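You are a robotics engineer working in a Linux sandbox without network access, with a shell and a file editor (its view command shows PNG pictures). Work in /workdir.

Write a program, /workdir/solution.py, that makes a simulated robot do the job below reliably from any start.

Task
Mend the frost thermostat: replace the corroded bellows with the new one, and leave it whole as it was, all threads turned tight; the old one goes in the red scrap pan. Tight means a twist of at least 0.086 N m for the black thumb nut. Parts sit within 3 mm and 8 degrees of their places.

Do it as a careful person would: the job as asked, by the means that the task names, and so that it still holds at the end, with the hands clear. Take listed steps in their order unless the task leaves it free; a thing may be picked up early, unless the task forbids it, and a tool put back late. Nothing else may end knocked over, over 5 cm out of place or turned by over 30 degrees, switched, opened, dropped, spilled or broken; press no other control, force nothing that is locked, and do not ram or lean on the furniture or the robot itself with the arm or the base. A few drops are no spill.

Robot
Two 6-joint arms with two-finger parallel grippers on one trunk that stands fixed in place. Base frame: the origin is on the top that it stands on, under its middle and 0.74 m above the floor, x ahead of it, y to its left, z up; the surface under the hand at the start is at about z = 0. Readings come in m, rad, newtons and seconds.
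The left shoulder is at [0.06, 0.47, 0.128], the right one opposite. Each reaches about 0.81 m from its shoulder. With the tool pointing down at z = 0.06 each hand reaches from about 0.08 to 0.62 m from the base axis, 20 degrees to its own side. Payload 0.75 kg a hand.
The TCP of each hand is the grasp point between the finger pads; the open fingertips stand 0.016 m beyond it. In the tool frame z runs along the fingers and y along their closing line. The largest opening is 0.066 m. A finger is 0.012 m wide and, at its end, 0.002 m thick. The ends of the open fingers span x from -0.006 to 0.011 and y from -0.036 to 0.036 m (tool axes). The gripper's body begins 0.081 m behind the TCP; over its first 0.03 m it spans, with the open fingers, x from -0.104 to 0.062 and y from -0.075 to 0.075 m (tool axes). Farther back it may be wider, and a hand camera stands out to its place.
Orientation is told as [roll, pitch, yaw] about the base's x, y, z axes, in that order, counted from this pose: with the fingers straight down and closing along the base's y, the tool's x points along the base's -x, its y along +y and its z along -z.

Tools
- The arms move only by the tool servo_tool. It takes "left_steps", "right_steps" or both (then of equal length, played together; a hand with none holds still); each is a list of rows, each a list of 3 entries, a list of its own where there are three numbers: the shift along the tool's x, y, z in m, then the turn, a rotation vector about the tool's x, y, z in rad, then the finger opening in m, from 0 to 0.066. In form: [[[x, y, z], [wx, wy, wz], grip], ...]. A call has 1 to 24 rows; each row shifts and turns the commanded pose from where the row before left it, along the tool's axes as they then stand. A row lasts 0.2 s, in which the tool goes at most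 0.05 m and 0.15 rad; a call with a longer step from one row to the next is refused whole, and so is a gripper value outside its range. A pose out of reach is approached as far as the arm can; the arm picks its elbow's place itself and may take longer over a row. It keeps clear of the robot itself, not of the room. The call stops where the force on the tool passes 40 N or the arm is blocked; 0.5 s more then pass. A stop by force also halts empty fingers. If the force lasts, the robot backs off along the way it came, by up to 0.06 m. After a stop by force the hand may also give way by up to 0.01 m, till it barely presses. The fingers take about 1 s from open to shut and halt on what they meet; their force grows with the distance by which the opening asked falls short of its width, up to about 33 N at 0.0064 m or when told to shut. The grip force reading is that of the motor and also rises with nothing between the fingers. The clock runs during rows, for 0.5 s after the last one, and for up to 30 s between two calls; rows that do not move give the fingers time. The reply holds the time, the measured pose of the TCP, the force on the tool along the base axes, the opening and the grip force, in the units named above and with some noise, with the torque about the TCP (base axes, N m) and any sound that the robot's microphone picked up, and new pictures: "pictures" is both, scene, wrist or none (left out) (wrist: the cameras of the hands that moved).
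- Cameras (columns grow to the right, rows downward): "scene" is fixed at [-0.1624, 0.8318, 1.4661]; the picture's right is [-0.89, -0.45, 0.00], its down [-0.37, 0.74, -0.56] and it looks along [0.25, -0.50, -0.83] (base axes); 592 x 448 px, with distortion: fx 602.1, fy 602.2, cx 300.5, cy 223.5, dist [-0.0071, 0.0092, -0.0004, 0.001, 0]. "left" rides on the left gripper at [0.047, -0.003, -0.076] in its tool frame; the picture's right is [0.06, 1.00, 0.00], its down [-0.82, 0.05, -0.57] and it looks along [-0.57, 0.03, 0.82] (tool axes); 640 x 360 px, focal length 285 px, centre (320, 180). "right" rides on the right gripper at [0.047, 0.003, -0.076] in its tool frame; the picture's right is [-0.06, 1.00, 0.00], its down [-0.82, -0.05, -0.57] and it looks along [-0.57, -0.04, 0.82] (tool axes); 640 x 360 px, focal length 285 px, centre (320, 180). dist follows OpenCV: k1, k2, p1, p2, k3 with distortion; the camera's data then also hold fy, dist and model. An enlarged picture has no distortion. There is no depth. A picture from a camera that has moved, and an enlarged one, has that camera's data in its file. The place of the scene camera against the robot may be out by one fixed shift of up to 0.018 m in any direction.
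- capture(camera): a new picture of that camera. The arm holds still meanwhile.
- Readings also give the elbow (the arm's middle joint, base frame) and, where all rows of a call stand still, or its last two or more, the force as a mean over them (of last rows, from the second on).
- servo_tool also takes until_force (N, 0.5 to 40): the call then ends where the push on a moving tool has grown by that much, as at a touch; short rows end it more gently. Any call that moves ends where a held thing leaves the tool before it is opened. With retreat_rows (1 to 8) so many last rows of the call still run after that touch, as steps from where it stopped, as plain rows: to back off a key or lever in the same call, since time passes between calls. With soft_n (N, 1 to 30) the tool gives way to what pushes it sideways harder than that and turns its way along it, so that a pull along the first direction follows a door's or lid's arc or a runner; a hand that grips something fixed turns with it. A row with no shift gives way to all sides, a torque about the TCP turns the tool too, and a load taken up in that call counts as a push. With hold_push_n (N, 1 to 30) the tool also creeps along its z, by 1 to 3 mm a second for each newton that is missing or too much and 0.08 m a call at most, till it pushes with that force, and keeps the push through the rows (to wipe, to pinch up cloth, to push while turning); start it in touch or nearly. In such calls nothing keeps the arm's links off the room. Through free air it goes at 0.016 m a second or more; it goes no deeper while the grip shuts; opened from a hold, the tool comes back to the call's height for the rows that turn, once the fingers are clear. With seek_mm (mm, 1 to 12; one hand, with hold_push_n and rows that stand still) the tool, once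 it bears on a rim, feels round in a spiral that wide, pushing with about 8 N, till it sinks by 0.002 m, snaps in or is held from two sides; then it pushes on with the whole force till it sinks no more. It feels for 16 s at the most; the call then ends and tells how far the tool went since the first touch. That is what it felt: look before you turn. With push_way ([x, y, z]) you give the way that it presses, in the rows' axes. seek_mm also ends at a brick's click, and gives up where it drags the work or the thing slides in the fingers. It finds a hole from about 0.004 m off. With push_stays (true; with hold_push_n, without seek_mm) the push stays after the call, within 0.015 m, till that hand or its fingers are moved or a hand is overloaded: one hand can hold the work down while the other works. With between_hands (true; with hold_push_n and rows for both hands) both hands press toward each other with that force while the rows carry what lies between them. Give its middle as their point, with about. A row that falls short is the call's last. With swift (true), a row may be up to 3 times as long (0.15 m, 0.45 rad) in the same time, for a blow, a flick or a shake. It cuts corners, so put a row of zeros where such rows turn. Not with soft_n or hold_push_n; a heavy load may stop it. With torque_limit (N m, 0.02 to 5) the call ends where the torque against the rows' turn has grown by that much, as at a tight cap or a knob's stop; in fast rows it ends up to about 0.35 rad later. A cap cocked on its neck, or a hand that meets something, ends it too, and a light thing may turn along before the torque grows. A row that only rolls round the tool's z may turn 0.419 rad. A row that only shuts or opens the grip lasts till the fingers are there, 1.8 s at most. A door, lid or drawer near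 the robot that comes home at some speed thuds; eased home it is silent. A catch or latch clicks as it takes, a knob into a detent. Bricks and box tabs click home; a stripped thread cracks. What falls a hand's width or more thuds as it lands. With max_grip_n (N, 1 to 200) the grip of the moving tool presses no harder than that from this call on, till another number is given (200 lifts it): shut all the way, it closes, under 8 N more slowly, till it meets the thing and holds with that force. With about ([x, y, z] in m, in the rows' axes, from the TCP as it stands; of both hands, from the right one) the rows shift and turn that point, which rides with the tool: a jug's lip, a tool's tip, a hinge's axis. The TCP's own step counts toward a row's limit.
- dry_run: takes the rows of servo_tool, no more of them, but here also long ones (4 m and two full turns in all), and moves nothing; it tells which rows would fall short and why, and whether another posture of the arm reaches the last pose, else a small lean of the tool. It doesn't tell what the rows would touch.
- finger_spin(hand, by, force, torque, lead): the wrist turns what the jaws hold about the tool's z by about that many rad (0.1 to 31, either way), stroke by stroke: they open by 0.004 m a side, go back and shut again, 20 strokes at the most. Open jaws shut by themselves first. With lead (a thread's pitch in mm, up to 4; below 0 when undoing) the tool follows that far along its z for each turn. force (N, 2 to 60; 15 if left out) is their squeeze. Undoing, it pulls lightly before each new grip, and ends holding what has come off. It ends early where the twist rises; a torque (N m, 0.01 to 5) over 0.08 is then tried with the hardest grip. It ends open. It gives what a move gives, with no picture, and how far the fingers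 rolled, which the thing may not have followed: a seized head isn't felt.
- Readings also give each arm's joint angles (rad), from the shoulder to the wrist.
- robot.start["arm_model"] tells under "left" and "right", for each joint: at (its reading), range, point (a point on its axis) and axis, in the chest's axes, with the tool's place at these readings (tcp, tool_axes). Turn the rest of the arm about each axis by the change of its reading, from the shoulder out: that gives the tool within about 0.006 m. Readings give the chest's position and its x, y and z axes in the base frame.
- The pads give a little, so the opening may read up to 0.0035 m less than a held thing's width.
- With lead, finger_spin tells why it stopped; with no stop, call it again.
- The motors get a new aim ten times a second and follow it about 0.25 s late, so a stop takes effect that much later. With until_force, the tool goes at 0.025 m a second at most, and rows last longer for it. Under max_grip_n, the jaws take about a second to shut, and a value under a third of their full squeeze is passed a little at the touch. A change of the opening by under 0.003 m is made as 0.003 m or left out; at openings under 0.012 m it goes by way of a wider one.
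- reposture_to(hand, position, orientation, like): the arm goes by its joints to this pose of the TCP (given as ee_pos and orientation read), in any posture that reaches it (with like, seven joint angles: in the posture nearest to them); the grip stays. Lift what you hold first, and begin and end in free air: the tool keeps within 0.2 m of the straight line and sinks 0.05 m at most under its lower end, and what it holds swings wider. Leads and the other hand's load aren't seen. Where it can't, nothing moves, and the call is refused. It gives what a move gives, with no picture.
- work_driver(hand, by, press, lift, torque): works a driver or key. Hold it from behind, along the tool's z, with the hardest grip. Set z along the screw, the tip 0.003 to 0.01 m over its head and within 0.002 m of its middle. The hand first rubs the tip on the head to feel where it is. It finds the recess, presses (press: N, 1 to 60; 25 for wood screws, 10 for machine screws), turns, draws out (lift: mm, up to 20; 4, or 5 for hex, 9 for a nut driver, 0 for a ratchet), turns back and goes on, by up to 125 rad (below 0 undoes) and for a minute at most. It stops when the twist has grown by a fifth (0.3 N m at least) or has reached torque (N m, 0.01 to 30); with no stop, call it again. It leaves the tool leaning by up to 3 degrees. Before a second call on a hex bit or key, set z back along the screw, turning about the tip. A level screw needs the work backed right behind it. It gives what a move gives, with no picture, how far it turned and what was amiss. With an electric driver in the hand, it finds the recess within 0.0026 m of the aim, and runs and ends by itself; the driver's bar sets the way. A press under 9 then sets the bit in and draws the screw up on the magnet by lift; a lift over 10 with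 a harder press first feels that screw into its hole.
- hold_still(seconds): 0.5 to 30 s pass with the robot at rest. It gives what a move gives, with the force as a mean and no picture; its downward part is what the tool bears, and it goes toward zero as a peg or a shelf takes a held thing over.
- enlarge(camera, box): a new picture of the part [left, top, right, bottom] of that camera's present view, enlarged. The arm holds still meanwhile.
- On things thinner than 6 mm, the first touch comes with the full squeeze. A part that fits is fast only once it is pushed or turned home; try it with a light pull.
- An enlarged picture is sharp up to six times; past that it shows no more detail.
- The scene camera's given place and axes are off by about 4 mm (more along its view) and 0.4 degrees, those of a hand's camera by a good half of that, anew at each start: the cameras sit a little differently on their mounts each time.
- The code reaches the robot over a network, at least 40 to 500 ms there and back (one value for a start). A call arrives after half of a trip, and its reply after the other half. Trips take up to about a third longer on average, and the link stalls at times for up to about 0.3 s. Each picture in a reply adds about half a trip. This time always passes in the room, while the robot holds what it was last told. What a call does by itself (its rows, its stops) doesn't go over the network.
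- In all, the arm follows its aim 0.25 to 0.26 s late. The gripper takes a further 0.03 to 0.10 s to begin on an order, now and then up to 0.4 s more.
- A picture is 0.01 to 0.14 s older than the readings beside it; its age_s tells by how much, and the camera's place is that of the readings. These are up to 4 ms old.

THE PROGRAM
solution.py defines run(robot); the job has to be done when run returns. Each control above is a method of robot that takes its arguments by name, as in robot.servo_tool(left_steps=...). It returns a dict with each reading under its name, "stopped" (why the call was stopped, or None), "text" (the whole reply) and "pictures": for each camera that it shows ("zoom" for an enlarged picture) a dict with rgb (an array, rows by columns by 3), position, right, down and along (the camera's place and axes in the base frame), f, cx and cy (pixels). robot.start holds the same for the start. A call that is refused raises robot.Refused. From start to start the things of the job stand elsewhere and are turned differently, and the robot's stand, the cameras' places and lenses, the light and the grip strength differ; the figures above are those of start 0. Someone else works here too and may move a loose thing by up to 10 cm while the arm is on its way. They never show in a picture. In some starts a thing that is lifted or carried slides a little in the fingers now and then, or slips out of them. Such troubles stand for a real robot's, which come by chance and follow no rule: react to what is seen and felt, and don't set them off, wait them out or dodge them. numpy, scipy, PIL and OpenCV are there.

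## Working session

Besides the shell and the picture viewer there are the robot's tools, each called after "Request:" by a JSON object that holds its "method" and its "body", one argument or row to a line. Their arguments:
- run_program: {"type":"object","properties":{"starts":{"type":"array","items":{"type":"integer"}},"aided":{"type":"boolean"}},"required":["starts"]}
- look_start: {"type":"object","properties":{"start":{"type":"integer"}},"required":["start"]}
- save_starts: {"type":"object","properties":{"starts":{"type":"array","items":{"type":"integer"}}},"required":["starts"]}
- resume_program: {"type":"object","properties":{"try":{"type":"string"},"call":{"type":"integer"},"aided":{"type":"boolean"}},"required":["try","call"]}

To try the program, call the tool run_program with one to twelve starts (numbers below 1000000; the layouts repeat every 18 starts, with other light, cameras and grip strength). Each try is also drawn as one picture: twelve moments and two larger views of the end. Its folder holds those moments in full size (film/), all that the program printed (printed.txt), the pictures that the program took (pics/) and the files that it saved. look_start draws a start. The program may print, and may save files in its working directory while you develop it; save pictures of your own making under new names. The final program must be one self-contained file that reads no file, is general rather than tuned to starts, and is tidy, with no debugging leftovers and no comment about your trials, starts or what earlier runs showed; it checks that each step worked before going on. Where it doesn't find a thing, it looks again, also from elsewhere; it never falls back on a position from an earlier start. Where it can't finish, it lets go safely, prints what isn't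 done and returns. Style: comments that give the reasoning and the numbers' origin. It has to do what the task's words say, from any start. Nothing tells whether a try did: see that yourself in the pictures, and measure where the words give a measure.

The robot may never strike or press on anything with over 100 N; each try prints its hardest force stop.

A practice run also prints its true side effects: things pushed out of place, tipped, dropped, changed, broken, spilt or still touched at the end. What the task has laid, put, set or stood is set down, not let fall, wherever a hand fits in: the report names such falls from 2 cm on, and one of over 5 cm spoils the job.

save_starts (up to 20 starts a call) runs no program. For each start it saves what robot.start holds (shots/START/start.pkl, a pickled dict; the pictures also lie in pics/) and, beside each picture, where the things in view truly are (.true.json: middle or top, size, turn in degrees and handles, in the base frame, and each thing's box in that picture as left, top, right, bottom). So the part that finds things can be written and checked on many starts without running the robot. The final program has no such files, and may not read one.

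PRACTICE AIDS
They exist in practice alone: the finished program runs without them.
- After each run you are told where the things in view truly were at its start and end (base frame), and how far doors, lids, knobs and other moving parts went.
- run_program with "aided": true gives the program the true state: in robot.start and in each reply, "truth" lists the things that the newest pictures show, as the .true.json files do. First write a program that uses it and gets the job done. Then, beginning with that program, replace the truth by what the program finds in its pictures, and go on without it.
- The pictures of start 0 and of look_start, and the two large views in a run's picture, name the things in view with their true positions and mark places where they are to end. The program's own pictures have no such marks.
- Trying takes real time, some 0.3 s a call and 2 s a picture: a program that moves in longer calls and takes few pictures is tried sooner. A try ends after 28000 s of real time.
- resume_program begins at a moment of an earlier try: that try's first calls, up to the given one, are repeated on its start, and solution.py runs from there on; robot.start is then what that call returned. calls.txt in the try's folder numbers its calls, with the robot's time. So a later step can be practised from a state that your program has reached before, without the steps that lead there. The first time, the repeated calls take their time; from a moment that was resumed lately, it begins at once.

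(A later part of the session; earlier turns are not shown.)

```bash
cd /workdir && ls && wc -l src/*.py dev/*.py
```

```text
__pycache__
dev
pics
runs
shots
solution.py
src
start0
    82 src/00_geometry.py
   251 src/10_arm.py
   318 src/20_vision.py
    37 src/25_parts.py
   196 src/30_world.py
   168 src/40_plan.py
   227 src/50_skills.py
   345 src/60_job.py
    54 dev/bundle.py
    14 dev/cal.py
    27 dev/cal2.py
    29 dev/cal3.py
    12 dev/cal4.py
    16 dev/dims.py
    20 dev/e1.py
     9 dev/e10.py
    13 dev/e11.py
    15 dev/e12.py
    12 dev/e13.py
    13 dev/e14.py
    24 dev/e15.py
    23 dev/e16.py
    11 dev/e17.py
    17 dev/e18.py
    23 dev/e19.py
    18 dev/e2.py
    16 dev/e20.py
    12 dev/e3.py
    11 dev/e4.py
    15 dev/e5.py
    21 dev/e6.py
    23 dev/e7.py
    12 dev/e8.py
    19 dev/e9.py
    10 dev/f1.py
    77 dev/h.py
   147 dev/hook.py
    24 dev/i1.py
    25 dev/i2.py
    12 dev/i3.py
    16 dev/i4.py
    29 dev/i5.py
    51 dev/kin.py
     0 dev/kin_extra.py
    13 dev/lay.py
    20 dev/lib.py
    28 dev/m0.py
    10 dev/mkstate.py
    12 dev/mont.py
    36 dev/nt.py
    15 dev/plot.py
    44 dev/r1.py
    20 dev/replay.py
    17 dev/shares.py
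    10 dev/sub.py
    18 dev/sv.py
    13 dev/sv2.py
    19 dev/t1.py
    23 dev/t2.py
    10 dev/t3.py
   136 dev/v0.py
   108 dev/v1.py
    15 dev/why.py
    30 dev/x0.py
    97 dev/x1.py
  3188 total
```

```bash
cd /workdir && cat src/00_geometry.py src/10_arm.py
```

```text
from functools import cached_property

import cv2
import numpy as np
from scipy.linalg import block_diag
from scipy.spatial.distance import cdist
from scipy.spatial.transform import Rotation

MM = 0.001
DEG = np.pi / 180
CUBE = np.array([(x, y, z) for x in (-1, 1) for y in (-1, 1) for z in (-1, 1)])


# ---------------------------------------------------------------- poses (4 x 4, metres)

def pose(R=None, p=(0, 0, 0)):
    T = np.eye(4)
    if R is not None:
        T[:3, :3] = R
    T[:3, 3] = p
    return T


def inv(T):
    return pose(T[:3, :3].T, -T[:3, :3].T @ T[:3, 3])


def rot(v):
    return cv2.Rodrigues(np.asarray(v, float))[0]


def rotvec(R):
    return Rotation.from_matrix(R).as_rotvec()


def apply(T, points):
    return np.asarray(points) @ T[:3, :3].T + T[:3, 3]


def flat(x, y, yaw=0.0, z=0.0):
    """The pose of something that stands upright."""
    return pose(rot([0, 0, yaw]), (x, y, z))


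def shift(x=0.0, y=0.0, z=0.0):
    """A shift given in millimetres."""
    return pose(None, (x * MM, y * MM, z * MM))


def raised(T, mm):
    return shift(z=mm) @ T


def yaw_of(T):
    return np.arctan2(T[1, 0], T[0, 0])


def wrap(angle, period=2 * np.pi):
    return (angle + period / 2) % period - period / 2


def gap(A, B):
    """The shift and the turn (base axes) that lead from pose A to pose B."""
    return np.r_[B[:3, 3] - A[:3, 3], rotvec(B[:3, :3] @ A[:3, :3].T)]


def moved(T, step):
    return pose(rot(step[3:]) @ T[:3, :3], T[:3, 3] + step[:3])


def adjoint(T):
    """Takes a small shift and turn along the axes of T to the axes that T is given in."""
    R = T[:3, :3]
    return np.block([[R, np.cross(np.eye(3), T[:3, 3]) @ R], [0 * R, R]])


def norm(v):
    return float(np.linalg.norm(v))


class Trouble(Exception):
    """A step did not work, and trying again did not help."""


# ---------------------------------------------------------------- the arms

FINGERS_DOWN = np.diag([-1.0, 1.0, -1.0])
JOINTS = [0, 1, 3, 4, 5, 6]          # the third of the seven listed joints does not move
OPEN = 0.066
# A joint is a spring towards its aim. It slips once it lags by more than BAND, and creeps inside
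# that band with the time constant CREEP. All three were measured with slow ramps and steps.
STIFFNESS = np.array([70.0, 220.0, 400.0, 20.0, 60.0, 10.0])            # N m / rad
BAND = np.array([0.25, 1.08, 0.57, 0.18, 0.43, 0.35]) * DEG
CREEP = np.array([13.0, 28.0, 8.5, 30.0, 18.0, 12.0])                   # s
SAG = np.array([0.0, -0.8, 0.0, 0.3, 0.0, -0.2]) * DEG                    # aim - angle of a joint at ease
ROW = 0.2                                                               # s
STRETCH = 0.598          # shoulder to wrist; 0.606 is the straight arm


class Kinematics:
    def __init__(self, model, chest):
        self.at = np.array(model["at"])[JOINTS]
        self.limits = np.array(model["range"])[JOINTS]
        self.points = apply(chest, np.array(model["point"])[JOINTS])
        axes = np.array(model["axis"])[JOINTS] @ chest[:3, :3].T
        self.axes = axes / np.linalg.norm(axes, axis=1)[:, None]
        self.tool = chest @ pose(Rotation.from_matrix(np.array(model["tool_axes"]).T).as_matrix(), model["tcp"])
        self.roll_sign = np.sign(self.axes[5] @ self.tool[:3, 2])

    def chain(self, q):
        """The tool's pose, and a point on each joint's axis with that axis."""
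        R, p, points, axes = np.eye(3), np.zeros(3), [], []
        for axis, point, turn in zip(self.axes, self.points, q - self.at):
            here = R @ point + p
            points.append(here)
            axes.append(R @ axis)
            R = R @ rot(axis * turn)
            p = here - R @ point
        return pose(R, p) @ self.tool, np.array(points), np.array(axes)

    def forward(self, q):
        return self.chain(q)[0]

    def jacobian(self, q):
        T, points, axes = self.chain(q)
        return T, np.c_[np.cross(axes, T[:3, 3] - points), axes].T

    def inverse(self, T, q):
        for _ in range(30):
            now, J = self.jacobian(q)
            error = gap(now, T)
            if np.abs(error).max() < 1e-6:
                break
            step = np.linalg.solve(J.T @ J + 1e-7 * np.eye(6), J.T @ error)
            q = q + step * min(1.0, 0.3 / (np.abs(step).max() + 1e-12))
        return q

    def to_wrist(self, T):
        """From the shoulder to the wrist's middle, with the tool at T."""
        return apply(T @ inv(self.tool), self.points[4]) - self.points[1]

    def solve(self, T):
        """The angles for pose T with the elbow up and the wrist not flipped over."""
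        way, way_at_start = self.to_wrist(T), self.to_wrist(self.tool)
        waist = self.at[0] + self.axes[0, 2] * wrap(np.arctan2(way[1], way[0]) - np.arctan2(way_at_start[1], way_at_start[0]))
        q = np.array([waist, 0.2, 1.3, 0.0, 1.3, 0.0])
        q[5] = self.roll_sign * yaw_of(inv(self.forward(q)) @ T)
        q = self.inverse(T, q)
        return np.r_[q[:5], wrap(q[5])]


class Arm:
    """One arm: steers the soft, sticky joints to where the hand should truly be."""

    def __init__(self, robot, name, start, model):
        self.robot, self.name, self.other = robot, name, None
        self.kin = Kinematics(model, pose(np.array(start["chest axes"]).T, start["chest position"]))
        self.offset = np.zeros(6)        # true joint angles minus the read ones, learnt from the pictures
        self.opening, self.hold, self.heard = OPEN, None, []
        self.read(start)
        self.aim, self.seen_at = self.q + SAG, self.q
        self.ease, self.ease_doubt = SAG.copy(), np.full(6, (0.5 * DEG) ** 2)

    def read(self, reply):
        name = self.name
        told = pose(Rotation.from_euler("xyz", reply[name + "_orientation"]).as_matrix() @ FINGERS_DOWN,
                    reply[name + "_ee_pos"])
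        # Angles are told in steps of 0.1 degrees, the place in steps of 0.1 mm: weigh them so.
        q = np.array(reply[name + "_joint angles"])[JOINTS]
        T, J = self.kin.jacobian(q)
        weight = np.r_[np.full(3, 1 / 0.04e-3), np.full(3, 1 / (0.035 * DEG))]
        A = J * weight[:, None]
        self.q = q + np.linalg.solve(A.T @ A + np.eye(6) / (0.04 * DEG) ** 2, A.T @ (weight * gap(T, told)))
        self.time = reply["t"]
        self.width = reply[name + "_gripper_width"]
        self.force = np.array(reply[name + "_contact_force"])
        self.torque = np.array(reply[name + "_torque"])

    @property
    def T(self):
        """The true pose of the hand, as far as it is known."""
        return self.kin.forward(self.q + self.offset)

    @property
    def roll_angle(self):
        """The last joint's angle, counted clockwise as seen from above a hand that points down."""
        return self.kin.roll_sign * self.q[5]

    def correct(self, error):
        self.offset = self.offset + error

    def angles_for(self, T, near=None):
        return self.kin.inverse(T, (self.q if near is None else near) + self.offset) - self.offset

    def reach(self, T):
        """The angles for pose T, or None where the arm cannot work well: stretched, at a limit, or with a straight wrist."""
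        if not 0.2 < norm(self.kin.to_wrist(T)) < STRETCH:
            return None
        q = self.kin.solve(T) - self.offset
        inside = (np.abs(q - self.kin.limits.mean(1)) < np.ptp(self.kin.limits, axis=1) / 2 - 0.1).all()
        return q if inside and q[4] > 0.4 and abs(q[3]) < 1.4 else None

    def play(self, steps, end, **options):
        """One call with these steps, after which the joints aim at end. Returns why it was stopped, if it was."""
        rows = [[np.asarray(move).tolist(), np.asarray(turn).tolist(), float(self.opening)] for move, turn in steps]
        reply = self.robot.servo_tool(**{self.name + "_steps": rows}, **options)
        self.read(reply)
        self.other.read(reply)
        self.heard += [line for line in reply["text"].split("\n") if line.startswith("heard")]
        self.aim = end
        # A stop makes the measured pose the commanded one, for both arms.
        for arm in (self, self.other) if reply["stopped"] else ():
            arm.aim, arm.ease_doubt = arm.q, np.full(6, (0.5 * DEG) ** 2)
        return reply["stopped"]

    def resync(self):
        """Rows are steps from a commanded pose that is never told. In free air, this makes it known again."""
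        self.aim, T = self.q, self.kin.forward(self.q)
        reply = self.robot.reposture_to(hand=self.name, position=T[:3, 3].tolist(), like=np.insert(self.q, 2, 0).tolist(),
                                        orientation=Rotation.from_matrix(T[:3, :3] @ FINGERS_DOWN).as_euler("xyz").tolist())
        self.read(reply)

    def send(self, aims, free=True, **options):
        """Play one row for each set of joint aims. In free air, learn from the outcome where the joints are at ease."""
        for first in range(0, len(aims), 24):
            part, q, time = [self.aim] + aims[first:first + 24], self.q, self.time
            poses = [self.kin.forward(aim) for aim in part]
            steps = [inv(A) @ B for A, B in zip(poses, poses[1:])]
            stopped = self.play([(D[:3, 3], rotvec(D[:3, :3])) for D in steps], part[-1], **options)
            if stopped:
                return stopped
            if free:
                self.learn_ease(q, part, self.time - time)
        return None

    def learn_ease(self, q, aims, duration):
        def outcome(ease):
            angle = q
            spans = [max(duration - ROW * len(aims) - 0.1, 0.0)] + [ROW] * (len(aims) - 2) + [0.5]
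            for aim, span in zip(aims, spans):
                lag = np.clip(aim - ease - angle, -BAND, BAND)
                angle = aim - ease - lag * np.exp(-span / CREEP)
            return angle
        probe = np.sqrt(self.ease_doubt)
        slope = (outcome(self.ease + probe) - outcome(self.ease - probe)) / (2 * probe)
        self.ease_doubt = self.ease_doubt + (0.02 * DEG) ** 2 + min(0.3 * norm(self.q - q), 0.2) * (1.0 * DEG) ** 2
        noise = (0.04 * DEG) ** 2 + (0.12 * DEG * slope) ** 2
        gain = self.ease_doubt * slope / (self.ease_doubt * slope ** 2 + noise)
        surprise = self.q - outcome(self.ease)
        if np.abs(surprise).max() > 1.5 * DEG:      # friction cannot explain this: something was in the way
            return
        self.ease = np.clip(self.ease + gain * surprise, SAG - 1.2 * DEG, SAG + 1.2 * DEG)
        self.ease_doubt = self.ease_doubt * (1 - gain * slope)

    def ramp(self, start, end, speed=0.1):
        """Joint aims, one a row, that lead evenly from start to end within the limits of a row."""
        way = [self.kin.forward(q) for q in np.linspace(start, end, 6)]
        step = 5 * np.array([gap(A, B) for A, B in zip(way, way[1:])])
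        count = max(np.linalg.norm(step[:, :3], axis=1).max() / (speed * ROW), np.linalg.norm(step[:, 3:], axis=1).max() / 0.135,
                    np.abs(end - start)[:5].max() / 0.1, 1)
        return list(np.linspace(start, end, int(np.ceil(count)) + 1)[1:])

    def stride(self, *targets, speed=0.1, dwell=4, **options):
        """Take the joints through these sets of angles."""
        aims, here = [self.aim], self.q
        for target in targets:
            change = target - here
            # Lead by most of the friction band for a real move; a tiny one is left to the creep, which
            # cannot overshoot. The shoulder hardly creeps, so it is led sooner.
            lead = np.sign(change) * np.minimum(np.abs(change) * [2, 8, 2, 2, 2, 2], [0.7, 0.88, 0.7, 0.7, 0.7, 0.7] * BAND)
            first, last = here + self.ease + lead, target + self.ease + lead
            leg = self.ramp(first, last, speed)
            aims += self.ramp(aims[-1], first) + leg if len(leg) > 1 else self.ramp(aims[-1], last)
            here = target
        return self.send(aims[1:] + aims[-1:] * dwell, **options)

    def roll(self, angle, step=0.35, **options):
        """Turn about the tool's z alone; such rows may be longer. Clockwise from above is positive."""
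        count = max(int(np.ceil(abs(angle) / step)), 1)
        rows = [(np.zeros(3), [0, 0, angle / count])] * count + [(np.zeros(3), np.zeros(3))]
        return self.play(rows, self.aim + np.eye(6)[5] * self.kin.roll_sign * angle, **options)

    def nudge(self, T, **options):
        """A small move, made by the wrist where a slight lean allows it: the wrist sticks least."""
        error = gap(self.T, T)
        lean = norm(error[3:])
        error[3:] *= max(0.0, 1 - 0.3 * DEG / (lean + 1e-9))
        if norm(error[:3]) > 4 * MM or lean > 1.2 * DEG:
            return self.stride(self.angles_for(T), **options)
        weight = np.array([1, 1, 0.5, 0.04, 0.04, 0.08])
        A = self.kin.jacobian(self.q + self.offset)[1] * weight[:, None]
        reluctance = np.diag([0.1, 0.01, 0.15, 0.03, 0.03, 0.01]) ** 2
        return self.stride(self.q + np.linalg.solve(A.T @ A + reluctance, A.T @ (weight * error)), **options)

    def settle(self, T, within=0.5, tries=6, **options):
        """Bring the hand to pose T, to within so many mm sideways."""
        for _ in range(tries):
            error = gap(self.T, T)
            if norm(error[:2]) < within * MM and abs(error[2]) < (within + 0.4) * MM and norm(error[3:]) < 1.2 * DEG:
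                return True
            self.nudge(T, **options)
        return False

    def come_down(self, T, within):
        """Arrive at pose T from above, so that the joints have taken up their slack and will go on straight."""
        aim = T
        for _ in range(4):
            self.stride(self.angles_for(raised(aim, 8)), self.angles_for(aim), speed=0.03, dwell=0, free=False)
            error = gap(self.T, T)
            print("      come_down", error[:3] / MM, error[3:] / DEG)  # DEV
            if norm(error[:2]) < within * MM and abs(error[2]) < 2 * MM and norm(error[3:]) < 0.8 * DEG:
                return
            aim = moved(aim, 0.6 * error)

    def go_on(self, mm):
        """Go on downwards by so many mm."""
        start = self.T
        aims = [self.aim + self.angles_for(raised(start, -part)) - self.q for part in np.linspace(0, mm, 2 + int(mm / 4))[1:]]
        return self.send(aims + aims[-1:], free=False)

    def loaded(self, q, force):
        """The aims with which the hand, held at angles q, exerts this force (base axes)."""
        torque = self.kin.jacobian(q)[1][:3].T @ force
        spring = torque / STIFFNESS
        return q + self.ease + spring + np.clip(3 * spring, -0.85 * BAND, 0.85 * BAND)

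    def push(self, force, q=None, dwell=2, **options):
        aim = self.loaded(self.q if q is None else q, np.asarray(force, float))
        return self.send(self.ramp(self.aim, aim, 0.02) + [aim] * dwell, free=False, **options)

    def grip(self, opening, **options):
        self.opening = opening
        return self.send([self.aim] * 3, free=False, **options)
```

```bash
cd /workdir && cat src/20_vision.py src/25_parts.py
```

```text
# ---------------------------------------------------------------- shapes and how they look

# Each colour as the cameras mostly show it, and how far its three tones (see below) stray with the light.
COLOURS = dict(table=((82, 98, 68), (0.6, 0.09, 0.14)), black=((50, 46, 42), (0.4, 0.09, 0.12)),
               grey=((78, 73, 70), (0.35, 0.09, 0.12)), white=((205, 195, 175), (0.27, 0.11, 0.14)),
               red=((180, 42, 32), (0.6, 0.5, 0.4)), green=((45, 130, 52), (0.6, 0.35, 0.2)),
               brass=((195, 145, 48), (0.45, 0.2, 0.25)), rust=((85, 64, 42), (0.4, 0.16, 0.16)),
               printed=((225, 218, 205), (0.25, 0.11, 0.14)))
NAMES = list(COLOURS)
TABLE, GREEN, PRINTED = NAMES.index("table"), NAMES.index("green"), NAMES.index("printed")
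DULL = len(NAMES)        # mirrors its surroundings or hardly shows: it hides things but gives no edges


def tone(rgb):
    """Brightness and two hues, on a log scale so that shade only shifts the first."""
    r, g, b = np.moveaxis(np.log(np.asarray(rgb, np.float32) + 20), -1, 0)
    return np.stack([(r + g + b) / 3, 1.6 * (r - g), b - (r + g) / 2], -1)


TONES = np.vstack([tone([rgb for rgb, _ in COLOURS.values()]), np.zeros(3)])


class Solid:
    """An upright box or cylinder between two corners (given in mm)."""

    def __init__(self, is_round, colour, low, high):
        self.is_round, self.colour = is_round, NAMES.index(colour) if colour else DULL
        self.low, self.high = np.array(low) * MM, np.array(high) * MM
        self.middle, self.half = (self.low + self.high) / 2, (self.high - self.low) / 2

    def hit(self, eye, rays):
        """How far along each ray it is met (inf if never), and on which face."""
        a, b = (self.low - eye) / rays, (self.high - eye) / rays
        near, far = np.minimum(a, b), np.maximum(a, b)
        if self.is_round:
            c = eye[:2] - self.middle[:2]
            A, B = (rays[:, :2] ** 2).sum(1), rays[:, :2] @ c
            root = np.sqrt(np.maximum(B * B - A * (c @ c - self.half[0] ** 2), 0))
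            near[:, :2], far[:, :2] = ((-B - root) / A)[:, None], ((-B + root) / A)[:, None]
        depth = near.max(1)
        return np.where((depth < far.min(1)) & (depth > 0), depth, np.inf), near.argmax(1)

    def outline(self, eye, step):
        """Points along every line that may show as an edge, each with the line's direction."""
        lines, parts = [], []
        if self.is_round:
            radius, to_eye = self.half[0], eye[:2] - self.middle[:2]
            turns = np.linspace(0, 2 * np.pi, max(10, int(2 * np.pi * radius / step)), endpoint=False)
            ring = np.c_[np.cos(turns), np.sin(turns), 0 * turns]
            for z in (1, -1) if self.half[2] > 0.2 * MM else (1,):
                parts.append(np.c_[self.middle + (ring + [0, 0, z]) * self.half, np.cross([0, 0, 1], ring)])
            if norm(to_eye) > radius:
                for turn in np.arctan2(to_eye[1], to_eye[0]) + np.array([1, -1]) * np.arccos(radius / norm(to_eye)):
                    lines.append(([np.cos(turn), np.sin(turn), 0], 2))
        else:
            lines = [(np.roll([0, u, v], axis), axis) for axis in range(3) for u in (-1, 1) for v in (-1, 1)]
        for centre, axis in lines:
            count, along = int(2 * self.half[axis] / step), np.eye(3)[axis]
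            spread = (2 * np.arange(count)[:, None] + 1) / max(count, 1) - 1
            parts.append(np.c_[self.middle + (centre + spread * along) * self.half, np.tile(along, (count, 1))])
        return np.vstack(parts)

    def distance(self, points):
        out = np.abs(points - self.middle)
        if self.is_round:
            out = np.stack([np.hypot(out[..., 0], out[..., 1]), out[..., 2]], -1) - self.half[1:]
        else:
            out = out - self.half
        return np.linalg.norm(np.maximum(out, 0), axis=-1) + np.minimum(out.max(-1), 0)


def box(colour, x0, x1, y0, y1, z0, z1):
    return Solid(False, colour, (x0, y0, z0), (x1, y1, z1))


def disc(colour, radius, z0, z1, x=0.0, y=0.0):
    return Solid(True, colour, (x - radius, y - radius, z0), (x + radius, y + radius, z1))


def cast(shapes, rays):
    """Depth, colour and face number of what rays from the origin meet among (solids, pose) pairs."""
    depth, colour, face = np.full(len(rays), np.inf), np.zeros(len(rays), int), np.full(len(rays), -1)
    length = (rays ** 2).sum(1)
    for i, (solids, T) in enumerate(shapes):
        eye, turned = inv(T)[:3, 3], rays @ T[:3, :3] + 1e-12
        for k, solid in enumerate(solids):
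            way = solid.middle - eye
            near = np.flatnonzero((turned @ way) ** 2 >= (way @ way - solid.half @ solid.half) * length)
            if len(near):
                here, side = solid.hit(eye, turned[near])
                nearer = here < depth[near]
                near = near[nearer]
                depth[near], colour[near], face[near] = here[nearer], solid.colour, 4 * (100 * i + k) + side[nearer]
    return depth, colour, face


def twisted(T, twist):
    """A pose after a small shift and turn along its own axes."""
    return T @ pose(rot(twist[3:]), twist[:3])


class Picture:
    def __init__(self, data):
        rgb, self.f = data["rgb"], data["f"]
        self.centre = np.array([data["cx"], data["cy"]]) - 0.5       # pixel 0 covers 0 to 1
        if "dist" in data:
            K = np.array([[self.f, 0, self.centre[0]], [0, self.f, self.centre[1]], [0, 0, 1]])
            rgb = cv2.undistort(rgb, K, np.asarray(data["dist"], float))
        self.rgb, self.size = rgb, np.array(rgb.shape[1::-1])
        self.tone = tone(cv2.GaussianBlur(rgb.astype(np.float32), (0, 0), 0.6))
        self.hidden = np.zeros(rgb.shape[:2], np.uint8)
        axes = np.c_[data["right"], data["down"], data["along"]]
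        self.told = pose(Rotation.from_matrix(axes).as_matrix(), data["position"])

    def pixels(self, points):
        return points[..., :2] / np.maximum(points[..., 2:], 1e-3) * self.f + self.centre

    def rays(self, pixels):
        return np.c_[(pixels - self.centre) / self.f, np.ones(len(pixels))]

    def hide(self, points):
        """Leave out what lies behind the hull of these points (camera axes)."""
        cv2.fillConvexPoly(self.hidden, cv2.convexHull(self.pixels(points).clip(-5000, 5000).astype(np.int32)), 1)

    def shows(self, pixels):
        u, v = np.moveaxis(np.clip(pixels, 0, self.size - 1).astype(int), -1, 0)
        return ((pixels > 3) & (pixels < self.size - 4)).all(-1) & (self.hidden[v, u] == 0)

    @cached_property
    def likeness(self):
        """For each pixel and colour, 0 to 1: how well they agree. The green top shows the camera's colour cast."""
        tones = self.tone[self.hidden == 0]
        top = tones[(np.abs(tones - TONES[TABLE]) < [0.6, 0.18, 0.2]).all(1)]
        cast_off = (np.median(top, 0) - TONES[TABLE]) * [0.5, 1, 1] if len(top) > 5000 else 0
        layers = [1 / (1 + (((self.tone - cast_off - middle) / spread) ** 2).sum(-1) ** 2 / 25)
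                  for middle, (_, spread) in zip(TONES, COLOURS.values())]
        # Unlike a white wall, printed paper has strokes on it.
        kernel = np.ones((17, 17))
        paper = cv2.morphologyEx(layers[PRINTED], cv2.MORPH_CLOSE, kernel) * (self.hidden == 0)
        strokes = (cv2.morphologyEx(self.tone[..., 0], cv2.MORPH_BLACKHAT, kernel) > 0.2) * (paper > 0.5)
        layers[PRINTED] = paper * np.minimum(cv2.blur(np.float32(strokes), (41, 41)) / 0.08, 1)
        return np.float32(layers + [0 * layers[0]]) * (self.hidden == 0)

    def edges(self, shapes, index):
        """The visible edge points of one shape: place on it, pixel, normal, and the step in tone to expect."""
        solids, T = shapes[index]
        eye = inv(T)[:3, 3]
        step = 3.5 * norm(eye) / self.f
        found = [(k, solid.outline(eye, step)[:0 if solid.colour == DULL else None]) for k, solid in enumerate(solids)]
        lines = np.vstack([points for _, points in found])
        owner = 100 * index + np.concatenate([np.full(len(points), k) for k, points in found])
        seen = apply(T, lines[:, :3])
        at = self.pixels(seen)
        along = (self.pixels(apply(T, lines[:, :3] + 1e-4 * lines[:, 3:])) - at) / 1e-4
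        length = np.linalg.norm(along, axis=1)
        keep = (seen[:, 2] > 0.02) & self.shows(at) & (length * seen[:, 2] > 0.3 * self.f)
        points, at, owner, seen = lines[keep, :3], at[keep], owner[keep], seen[keep]
        normal = along[keep, ::-1] * [-1, 1] / length[keep, None]
        depth, colour, face = (a.reshape(4, -1) for a in cast(
            shapes, self.rays(np.vstack([at + k * normal for k in (-0.1, 0.1, -1.8, 1.8)]))))
        keep = ((depth[:2].min(0) > seen[:, 2] - 0.8 * MM) & (face[0] != face[1]) & (face[:2] // 4 == owner).any(0)
                & (colour[:2] == colour[2:]).all(0))
        # Where a mirroring face borders on a coloured one, the edge shows but its step is unknown.
        contrast = (TONES[colour[1]] - TONES[colour[0]]) * (colour[:2] != DULL).all(0)[:, None]
        return points[keep], at[keep], normal[keep], contrast[keep]

    def profiles(self, at, normal, contrast, reach):
        """How strongly the expected step shows across each edge, at every half pixel up to reach."""
        steps = np.arange(-reach - 1, reach + 1.1, 0.5)
        line = at[:, None] + normal[:, None] * steps[:, None]
        tones = 0
        for k in (-1.2, 0, 1.2):
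            grid = (line + k * (normal[:, ::-1] * [1, -1])[:, None]).astype(np.float32)
            tones = tones + cv2.remap(self.tone, grid, None, cv2.INTER_LINEAR, borderMode=cv2.BORDER_REPLICATE) / 3
        change, size = tones[:, 4:] - tones[:, :-4], np.linalg.norm(contrast, axis=1)[:, None]
        # Shade and gloss can turn a step in brightness round; the step in hue remains.
        signed = np.maximum(*(np.einsum("nsc,nc->ns", change, way / np.maximum(np.linalg.norm(way, axis=1), 0.3)[:, None])
                              for way in (contrast, contrast * [0, 1, 1])))
        return steps[2:-2], np.maximum(np.where(size > 0.2, signed, 0.4 * np.linalg.norm(change, axis=2)), 0)

    def slopes(self, T, points, normal):
        """How many pixels each edge moves along its normal for a twist of the shape."""
        seen = apply(T, points)
        across = np.c_[normal, -(normal * seen[:, :2]).sum(1) / seen[:, 2]] * self.f / seen[:, 2:] @ T[:3, :3]
        return np.c_[across, np.cross(points, across)]


def best_on_grid(J, doubt, steps, strength):
    """Try all values of the three twists that move the edges most, so that no near-by edge misleads the fit."""
    root = np.linalg.cholesky(doubt)
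    power, ways = np.linalg.eigh(root.T @ J.T @ J @ root / len(J))
    ranges = [np.linspace(-3.2, 3.2, 2 * min(int(2.2 * np.sqrt(max(p, 0))), 13) + 1) for p in power[-3:]]
    grid = np.stack(np.meshgrid(*[r if len(r) > 1 else [0.0] for r in ranges]), -1).reshape(-1, 3)
    twists = grid @ (root @ ways[:, -3:]).T
    some = np.arange(0, len(J), 1 + len(J) // 200)
    value = cv2.blur(cv2.dilate(strength[some], np.ones((1, 3))), (3, 1))
    index = np.clip((twists @ J[some].T - steps[0]) * 2 + 0.5, 0, len(steps) - 1).astype(int)
    return twists[np.argmax(value[np.arange(len(some)), index].mean(1) - 0.002 * (grid ** 2).sum(1))]


def agreement(normals, found, unseen):
    """The share of the edges that were found, in the direction where it is worst; it is `unseen` where there are none.

    Something that has slid along its length still matches with its long sides; this does not let it pass.
    """
    everything = normals.T @ normals + 4 * np.eye(2)
    return float(np.linalg.eigvals(np.linalg.solve(everything, normals.T * found @ normals + 4 * unseen * np.eye(2))).real.min())


def track(picture, shapes, count, doubt, unseen):
    """Fit the first count shapes to the picture; the others only hide them.

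    Returns their twists, the information that the picture gives on these, and how well each
    shape and then all of them together agree with the picture.
    """
    twist, prior, reach = np.zeros(6 * count), np.linalg.inv(doubt), None
    for _ in range(3):
        now = [(solids, twisted(T, twist[6 * i:6 * i + 6]) if i < count else T) for i, (solids, T) in enumerate(shapes)]
        found = [picture.edges(now, i) for i in range(count)]
        owner = np.concatenate([np.full(len(edges[0]), i) for i, edges in enumerate(found)])
        if len(owner) < 8:
            return 0 * twist, 0 * doubt, np.full(count + 1, unseen)
        J = block_diag(*[picture.slopes(now[i][1], found[i][0], found[i][2]) for i in range(count)])
        first = reach is None
        reach = int(np.clip(2 + 4 * np.sqrt((J @ doubt * J).sum(1).mean()), 3, 40)) if first else max(2, min(reach // 2, 5))
        _, at, normal, contrast = (np.vstack(column) for column in zip(*found))
        steps, step = picture.profiles(at, normal, contrast, reach)
        strength = step ** 2 / (step ** 2 + 0.1 ** 2) * np.sqrt(np.minimum(step / 0.6, 1))
        change = best_on_grid(J, doubt, steps, strength.astype(np.float32)) if first and reach > 4 else 0 * twist
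        left, middle, right = step[:, :-2], step[:, 1:-1], step[:, 2:]
        places = steps[1:-1] + np.clip(0.25 * (left - right) / np.minimum(left - 2 * middle + right, -1e-9), -0.25, 0.25)
        strength = strength[:, 1:-1] * ((middle >= left) & (middle > right))
        rows, sure = np.arange(len(J)), np.linalg.norm(contrast, axis=1) > 0.2
        for width in np.geomspace(min(0.6 * reach, 2.5), 0.8, 4):
            likely = strength * np.exp(-0.5 * ((places - (J @ change)[:, None]) / width) ** 2)
            best = likely.argmax(1)
            weight = likely[rows, best] / (likely[rows, best] + 0.1)
            weighted = J.T * weight * np.where(sure, 1, 0.3) / (2 * width) ** 2    # neighbours share their errors
            information = weighted @ J
            change = np.linalg.solve(information + prior, weighted @ places[rows, best] - prior @ twist)
        twist = twist + change
    picture.last = found, places[rows, best] - J @ change, weight * np.where(sure, 1, 0.3), J  # DEV
    sets = [sure & (owner == i) for i in range(count)] + [sure]
    return twist, information, np.array([agreement(normal[chosen], weight[chosen] > 0.45, unseen) for chosen in sets])


def pattern(shapes, size):
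    """Points on top of upright shapes with their colours, and a ring round them at the heights of their underside and top."""
    grid = np.arange(-8.5, 9) * size / 14
    xy = np.stack(np.meshgrid(grid, grid), -1)

    def surface(side):
        eye = pose(rot([np.pi * (side > 0), 0, 0]), (0, 0, 20.0 * side))       # from this far the rays are all but parallel
        rays = apply(inv(eye), np.c_[xy.reshape(-1, 2), np.zeros(len(grid) ** 2)])
        depth, colour, _ = cast([([s for s in solids if s.colour != DULL], inv(eye) @ T) for solids, T in shapes], rays / rays[:, 2:])
        return np.where(np.isfinite(depth), 20.0 - depth, -1).reshape(xy.shape[:2]), colour.reshape(xy.shape[:2])

    (top, colour), (minus_bottom, _) = surface(1), surface(-1)
    rim, minus_foot = cv2.dilate(top, np.ones((3, 3))), cv2.dilate(minus_bottom, np.ones((3, 3)))
    inside, ring = top > -1, (top == -1) & (rim > -1)
    return np.c_[xy[inside], top[inside]], colour[inside], np.c_[xy[ring], -minus_foot[ring]], np.c_[xy[ring], rim[ring]]


def vote(views, shapes, size, centre, radius, height, turns, allowed):
    """Search round centre for where the colours in (picture, camera pose) views fit the shapes, at so many turns.

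    Returns the best few as (fit, pose); each plain view adds about 0.8 to the fit.
    """
    top, colour, low_ring, high_ring = pattern(shapes, size)
    main = np.bincount(colour).argmax()
    share = 1 / np.sqrt(np.bincount(colour)[colour])      # a small patch of another colour tells much
    normal = np.r_[-np.linalg.lstsq(top[:, :2] - top[:, :2].mean(0), top[:, 2], rcond=None)[0], 1]
    normal, maps = normal / norm(normal), []
    for picture, _ in views:
        like, visible = picture.likeness, picture.hidden == 0
        maps.append((np.pad(like - like[TABLE] - 0.15 * visible, ((0, 0), (1, 1), (1, 1))),
                     np.pad(np.maximum(like[TABLE], like[GREEN] * (main != GREEN)) - like[main] - 0.4 * visible, 1)))

    def placed(places, points):
        cos, sin = np.cos(places[:, 2:]), np.sin(places[:, 2:])
        return np.stack([places[:, :1] + cos * points[:, 0] - sin * points[:, 1],
                         places[:, 1:2] + sin * points[:, 0] + cos * points[:, 1], 0 * cos + points[:, 2] + height], -1)

    def lookup(picture, C, points):
        u, v = np.moveaxis(np.clip(picture.pixels(apply(inv(C), points)) + 1.5, 0, picture.size + 1).astype(int), -1, 0)
        return v, u

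    def fit(places, some=slice(None)):
        tops, *rings = (placed(places, points[some]) for points in (top, low_ring, high_ring))
        middle, tip = np.moveaxis(placed(places, top.mean(0) + [0 * normal, normal]), 1, 0)
        total = 0
        for (picture, C), (inside, around) in zip(views, maps):
            # Seen edge on, a face would fit into any sliver of its colour.
            squarely = ((tip - middle) * (C[:3, 3] - middle)).sum(1) / np.linalg.norm(C[:3, 3] - middle, axis=1)
            total += np.clip(squarely / 0.6, 0, 1) * (inside[(colour[some], *lookup(picture, C, tops))] @ share[some] / share[some].sum()
                                                      + 0.6 * np.maximum(*(around[lookup(picture, C, ring)] for ring in rings)).mean(1))
        return total

    def grid(reach, step, angles):
        line = np.arange(-np.floor(reach / step), np.floor(reach / step) + 1) * step
        return np.stack(np.meshgrid(line, line, np.unique(angles)), -1).reshape(-1, 3)

    step, turn = min(size / 7, 0.03), 2 * np.pi / turns
    places = grid(radius, step, np.arange(turns) * turn) + np.r_[centre, 0]
    places = places[(np.hypot(*(places[:, :2] - centre).T) < radius) & allowed(places)]
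    scores = np.concatenate([fit(part, slice(0, None, 3)) for part in np.array_split(places, 1 + len(places) // 4000)])
    results = []
    for _ in range(5):
        best = places[scores.argmax()]
        scores[(np.hypot(*(places - best)[:, :2].T) < 0.3 * size) & (np.abs(wrap(places[:, 2] - best[2], np.pi / 2)) < 25 * DEG)] = -np.inf
        for fine in (3, 8):
            near = best + grid(2.01 / fine * step, step / fine, np.arange(-2, 3) * turn / fine * (turns > 1))
            near_scores = fit(near)
            best = near[np.argmax(near_scores - 0.01 * np.hypot(*(near - best)[:, :2].T) / size)]
        results.append((near_scores.max(), flat(*best, height)))
    return sorted(results, key=lambda result: -result[0])


# ---------------------------------------------------------------- the things of the job
# Sizes in mm, fitted to close pictures of each part. A part's origin is the middle of its underside.

STUDS = (-30, 46)        # along the plate; the terminal block is at its -x end
PITCH, THREAD = 0.8 * MM, 6.05      # an M5 thread; turns from tight to free
AXIS = 8                 # bellows, spindle and knob stand here
PLATE = ([box("black", -61.35, 61.35, -27.55, 27.55, 0.3, 10.3), box("white", -51.75, -38.05, -16.85, 16.85, 10.3, 22)]
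         + [disc("grey", 2.5, 22, 22.8, -45, y) for y in (-11, 0, 11)]
         + [solid for x in STUDS for solid in (disc(None, 4.65, 10.3, 32.8, x), disc("white", 4.65, 32.8, 33, x),
                                               disc("white", 2.55, 33, 47.3, x))])
BRIDGE = ([box(None, -47, 47, -12.1, 12.1, 0, 7.8), box("white", -47, 47, -12.1, 12.1, 7.8, 8),
           box("red", -11.75, 11.75, -10.65, 10.65, 8, 15), disc("brass", 5.05, 15, 19.1), disc("brass", 3.1, 19.1, 33.7)]
          + [disc("black", 2.85, 8, 8.05, x - AXIS) for x in STUDS]
          + [box("brass", x - 2.5, x + 2.5, -15.4, 15.4, 12, 12.3) for x in (-6.15, 6.15)])
NUT = [disc("black", 7.6, 0.3, 9.6)]
NEW_BELLOWS = [disc("brass", 19, 6, 19.1), disc("brass", 3.75, 19.1, 20.8), disc(None, 8, 0, 6)]
OLD_BELLOWS = [disc("rust", 19, 6, 19.1), disc(None, 8, 0, 6)]
COVER = [box("white", -61.8, 61.8, -27.9, 27.9, 0, 47), disc("black", 4.5, 47, 47.05, AXIS)]
KNOB = [disc("grey", 21.8, 0, 2.2), disc("grey", 15.3, 2.2, 18.5), disc("white", 12, 18.5, 19)]
TRAY_FLOOR = 4


def tray(colour, x, y, height, wall=6):
    return [box(colour, -x, x, -y, y, 0, TRAY_FLOOR), box(colour, -x, x, -y, wall - y, 0, height),
            box(colour, -x, x, y - wall, y, 0, height), box(colour, -x, wall - x, -y, y, 0, height),
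            box(colour, x - wall, x, -y, y, 0, height)]


SPARES_TRAY, SCRAP_PAN = tray("green", 65, 55, 24), tray("red", 70, 60, 30)
# The leaflet is an A3 card that leans back on a prop; its origin is under the card's middle.
CARD, CARD_PLACE = [box("printed", -210, 210, 0, 2, 0, 297)], pose(rot([-26.5 * DEG, 0, 0]), (0, -66 * MM, 0))
PROP = [box(None, -210, 210, 20, 130, 0, 150)]
# The robot's own middle post, which leans back from a round foot at the origin.
POST_FOOT = [disc(None, 46, 0, 45), disc(None, 42, 45, 75), disc(None, 32, 75, 115)]
POST, POST_PLACE = [disc(None, 23, 0, 650)], pose(rot([0, -17.5 * DEG, 0]), (0, 0, 0.08))
```

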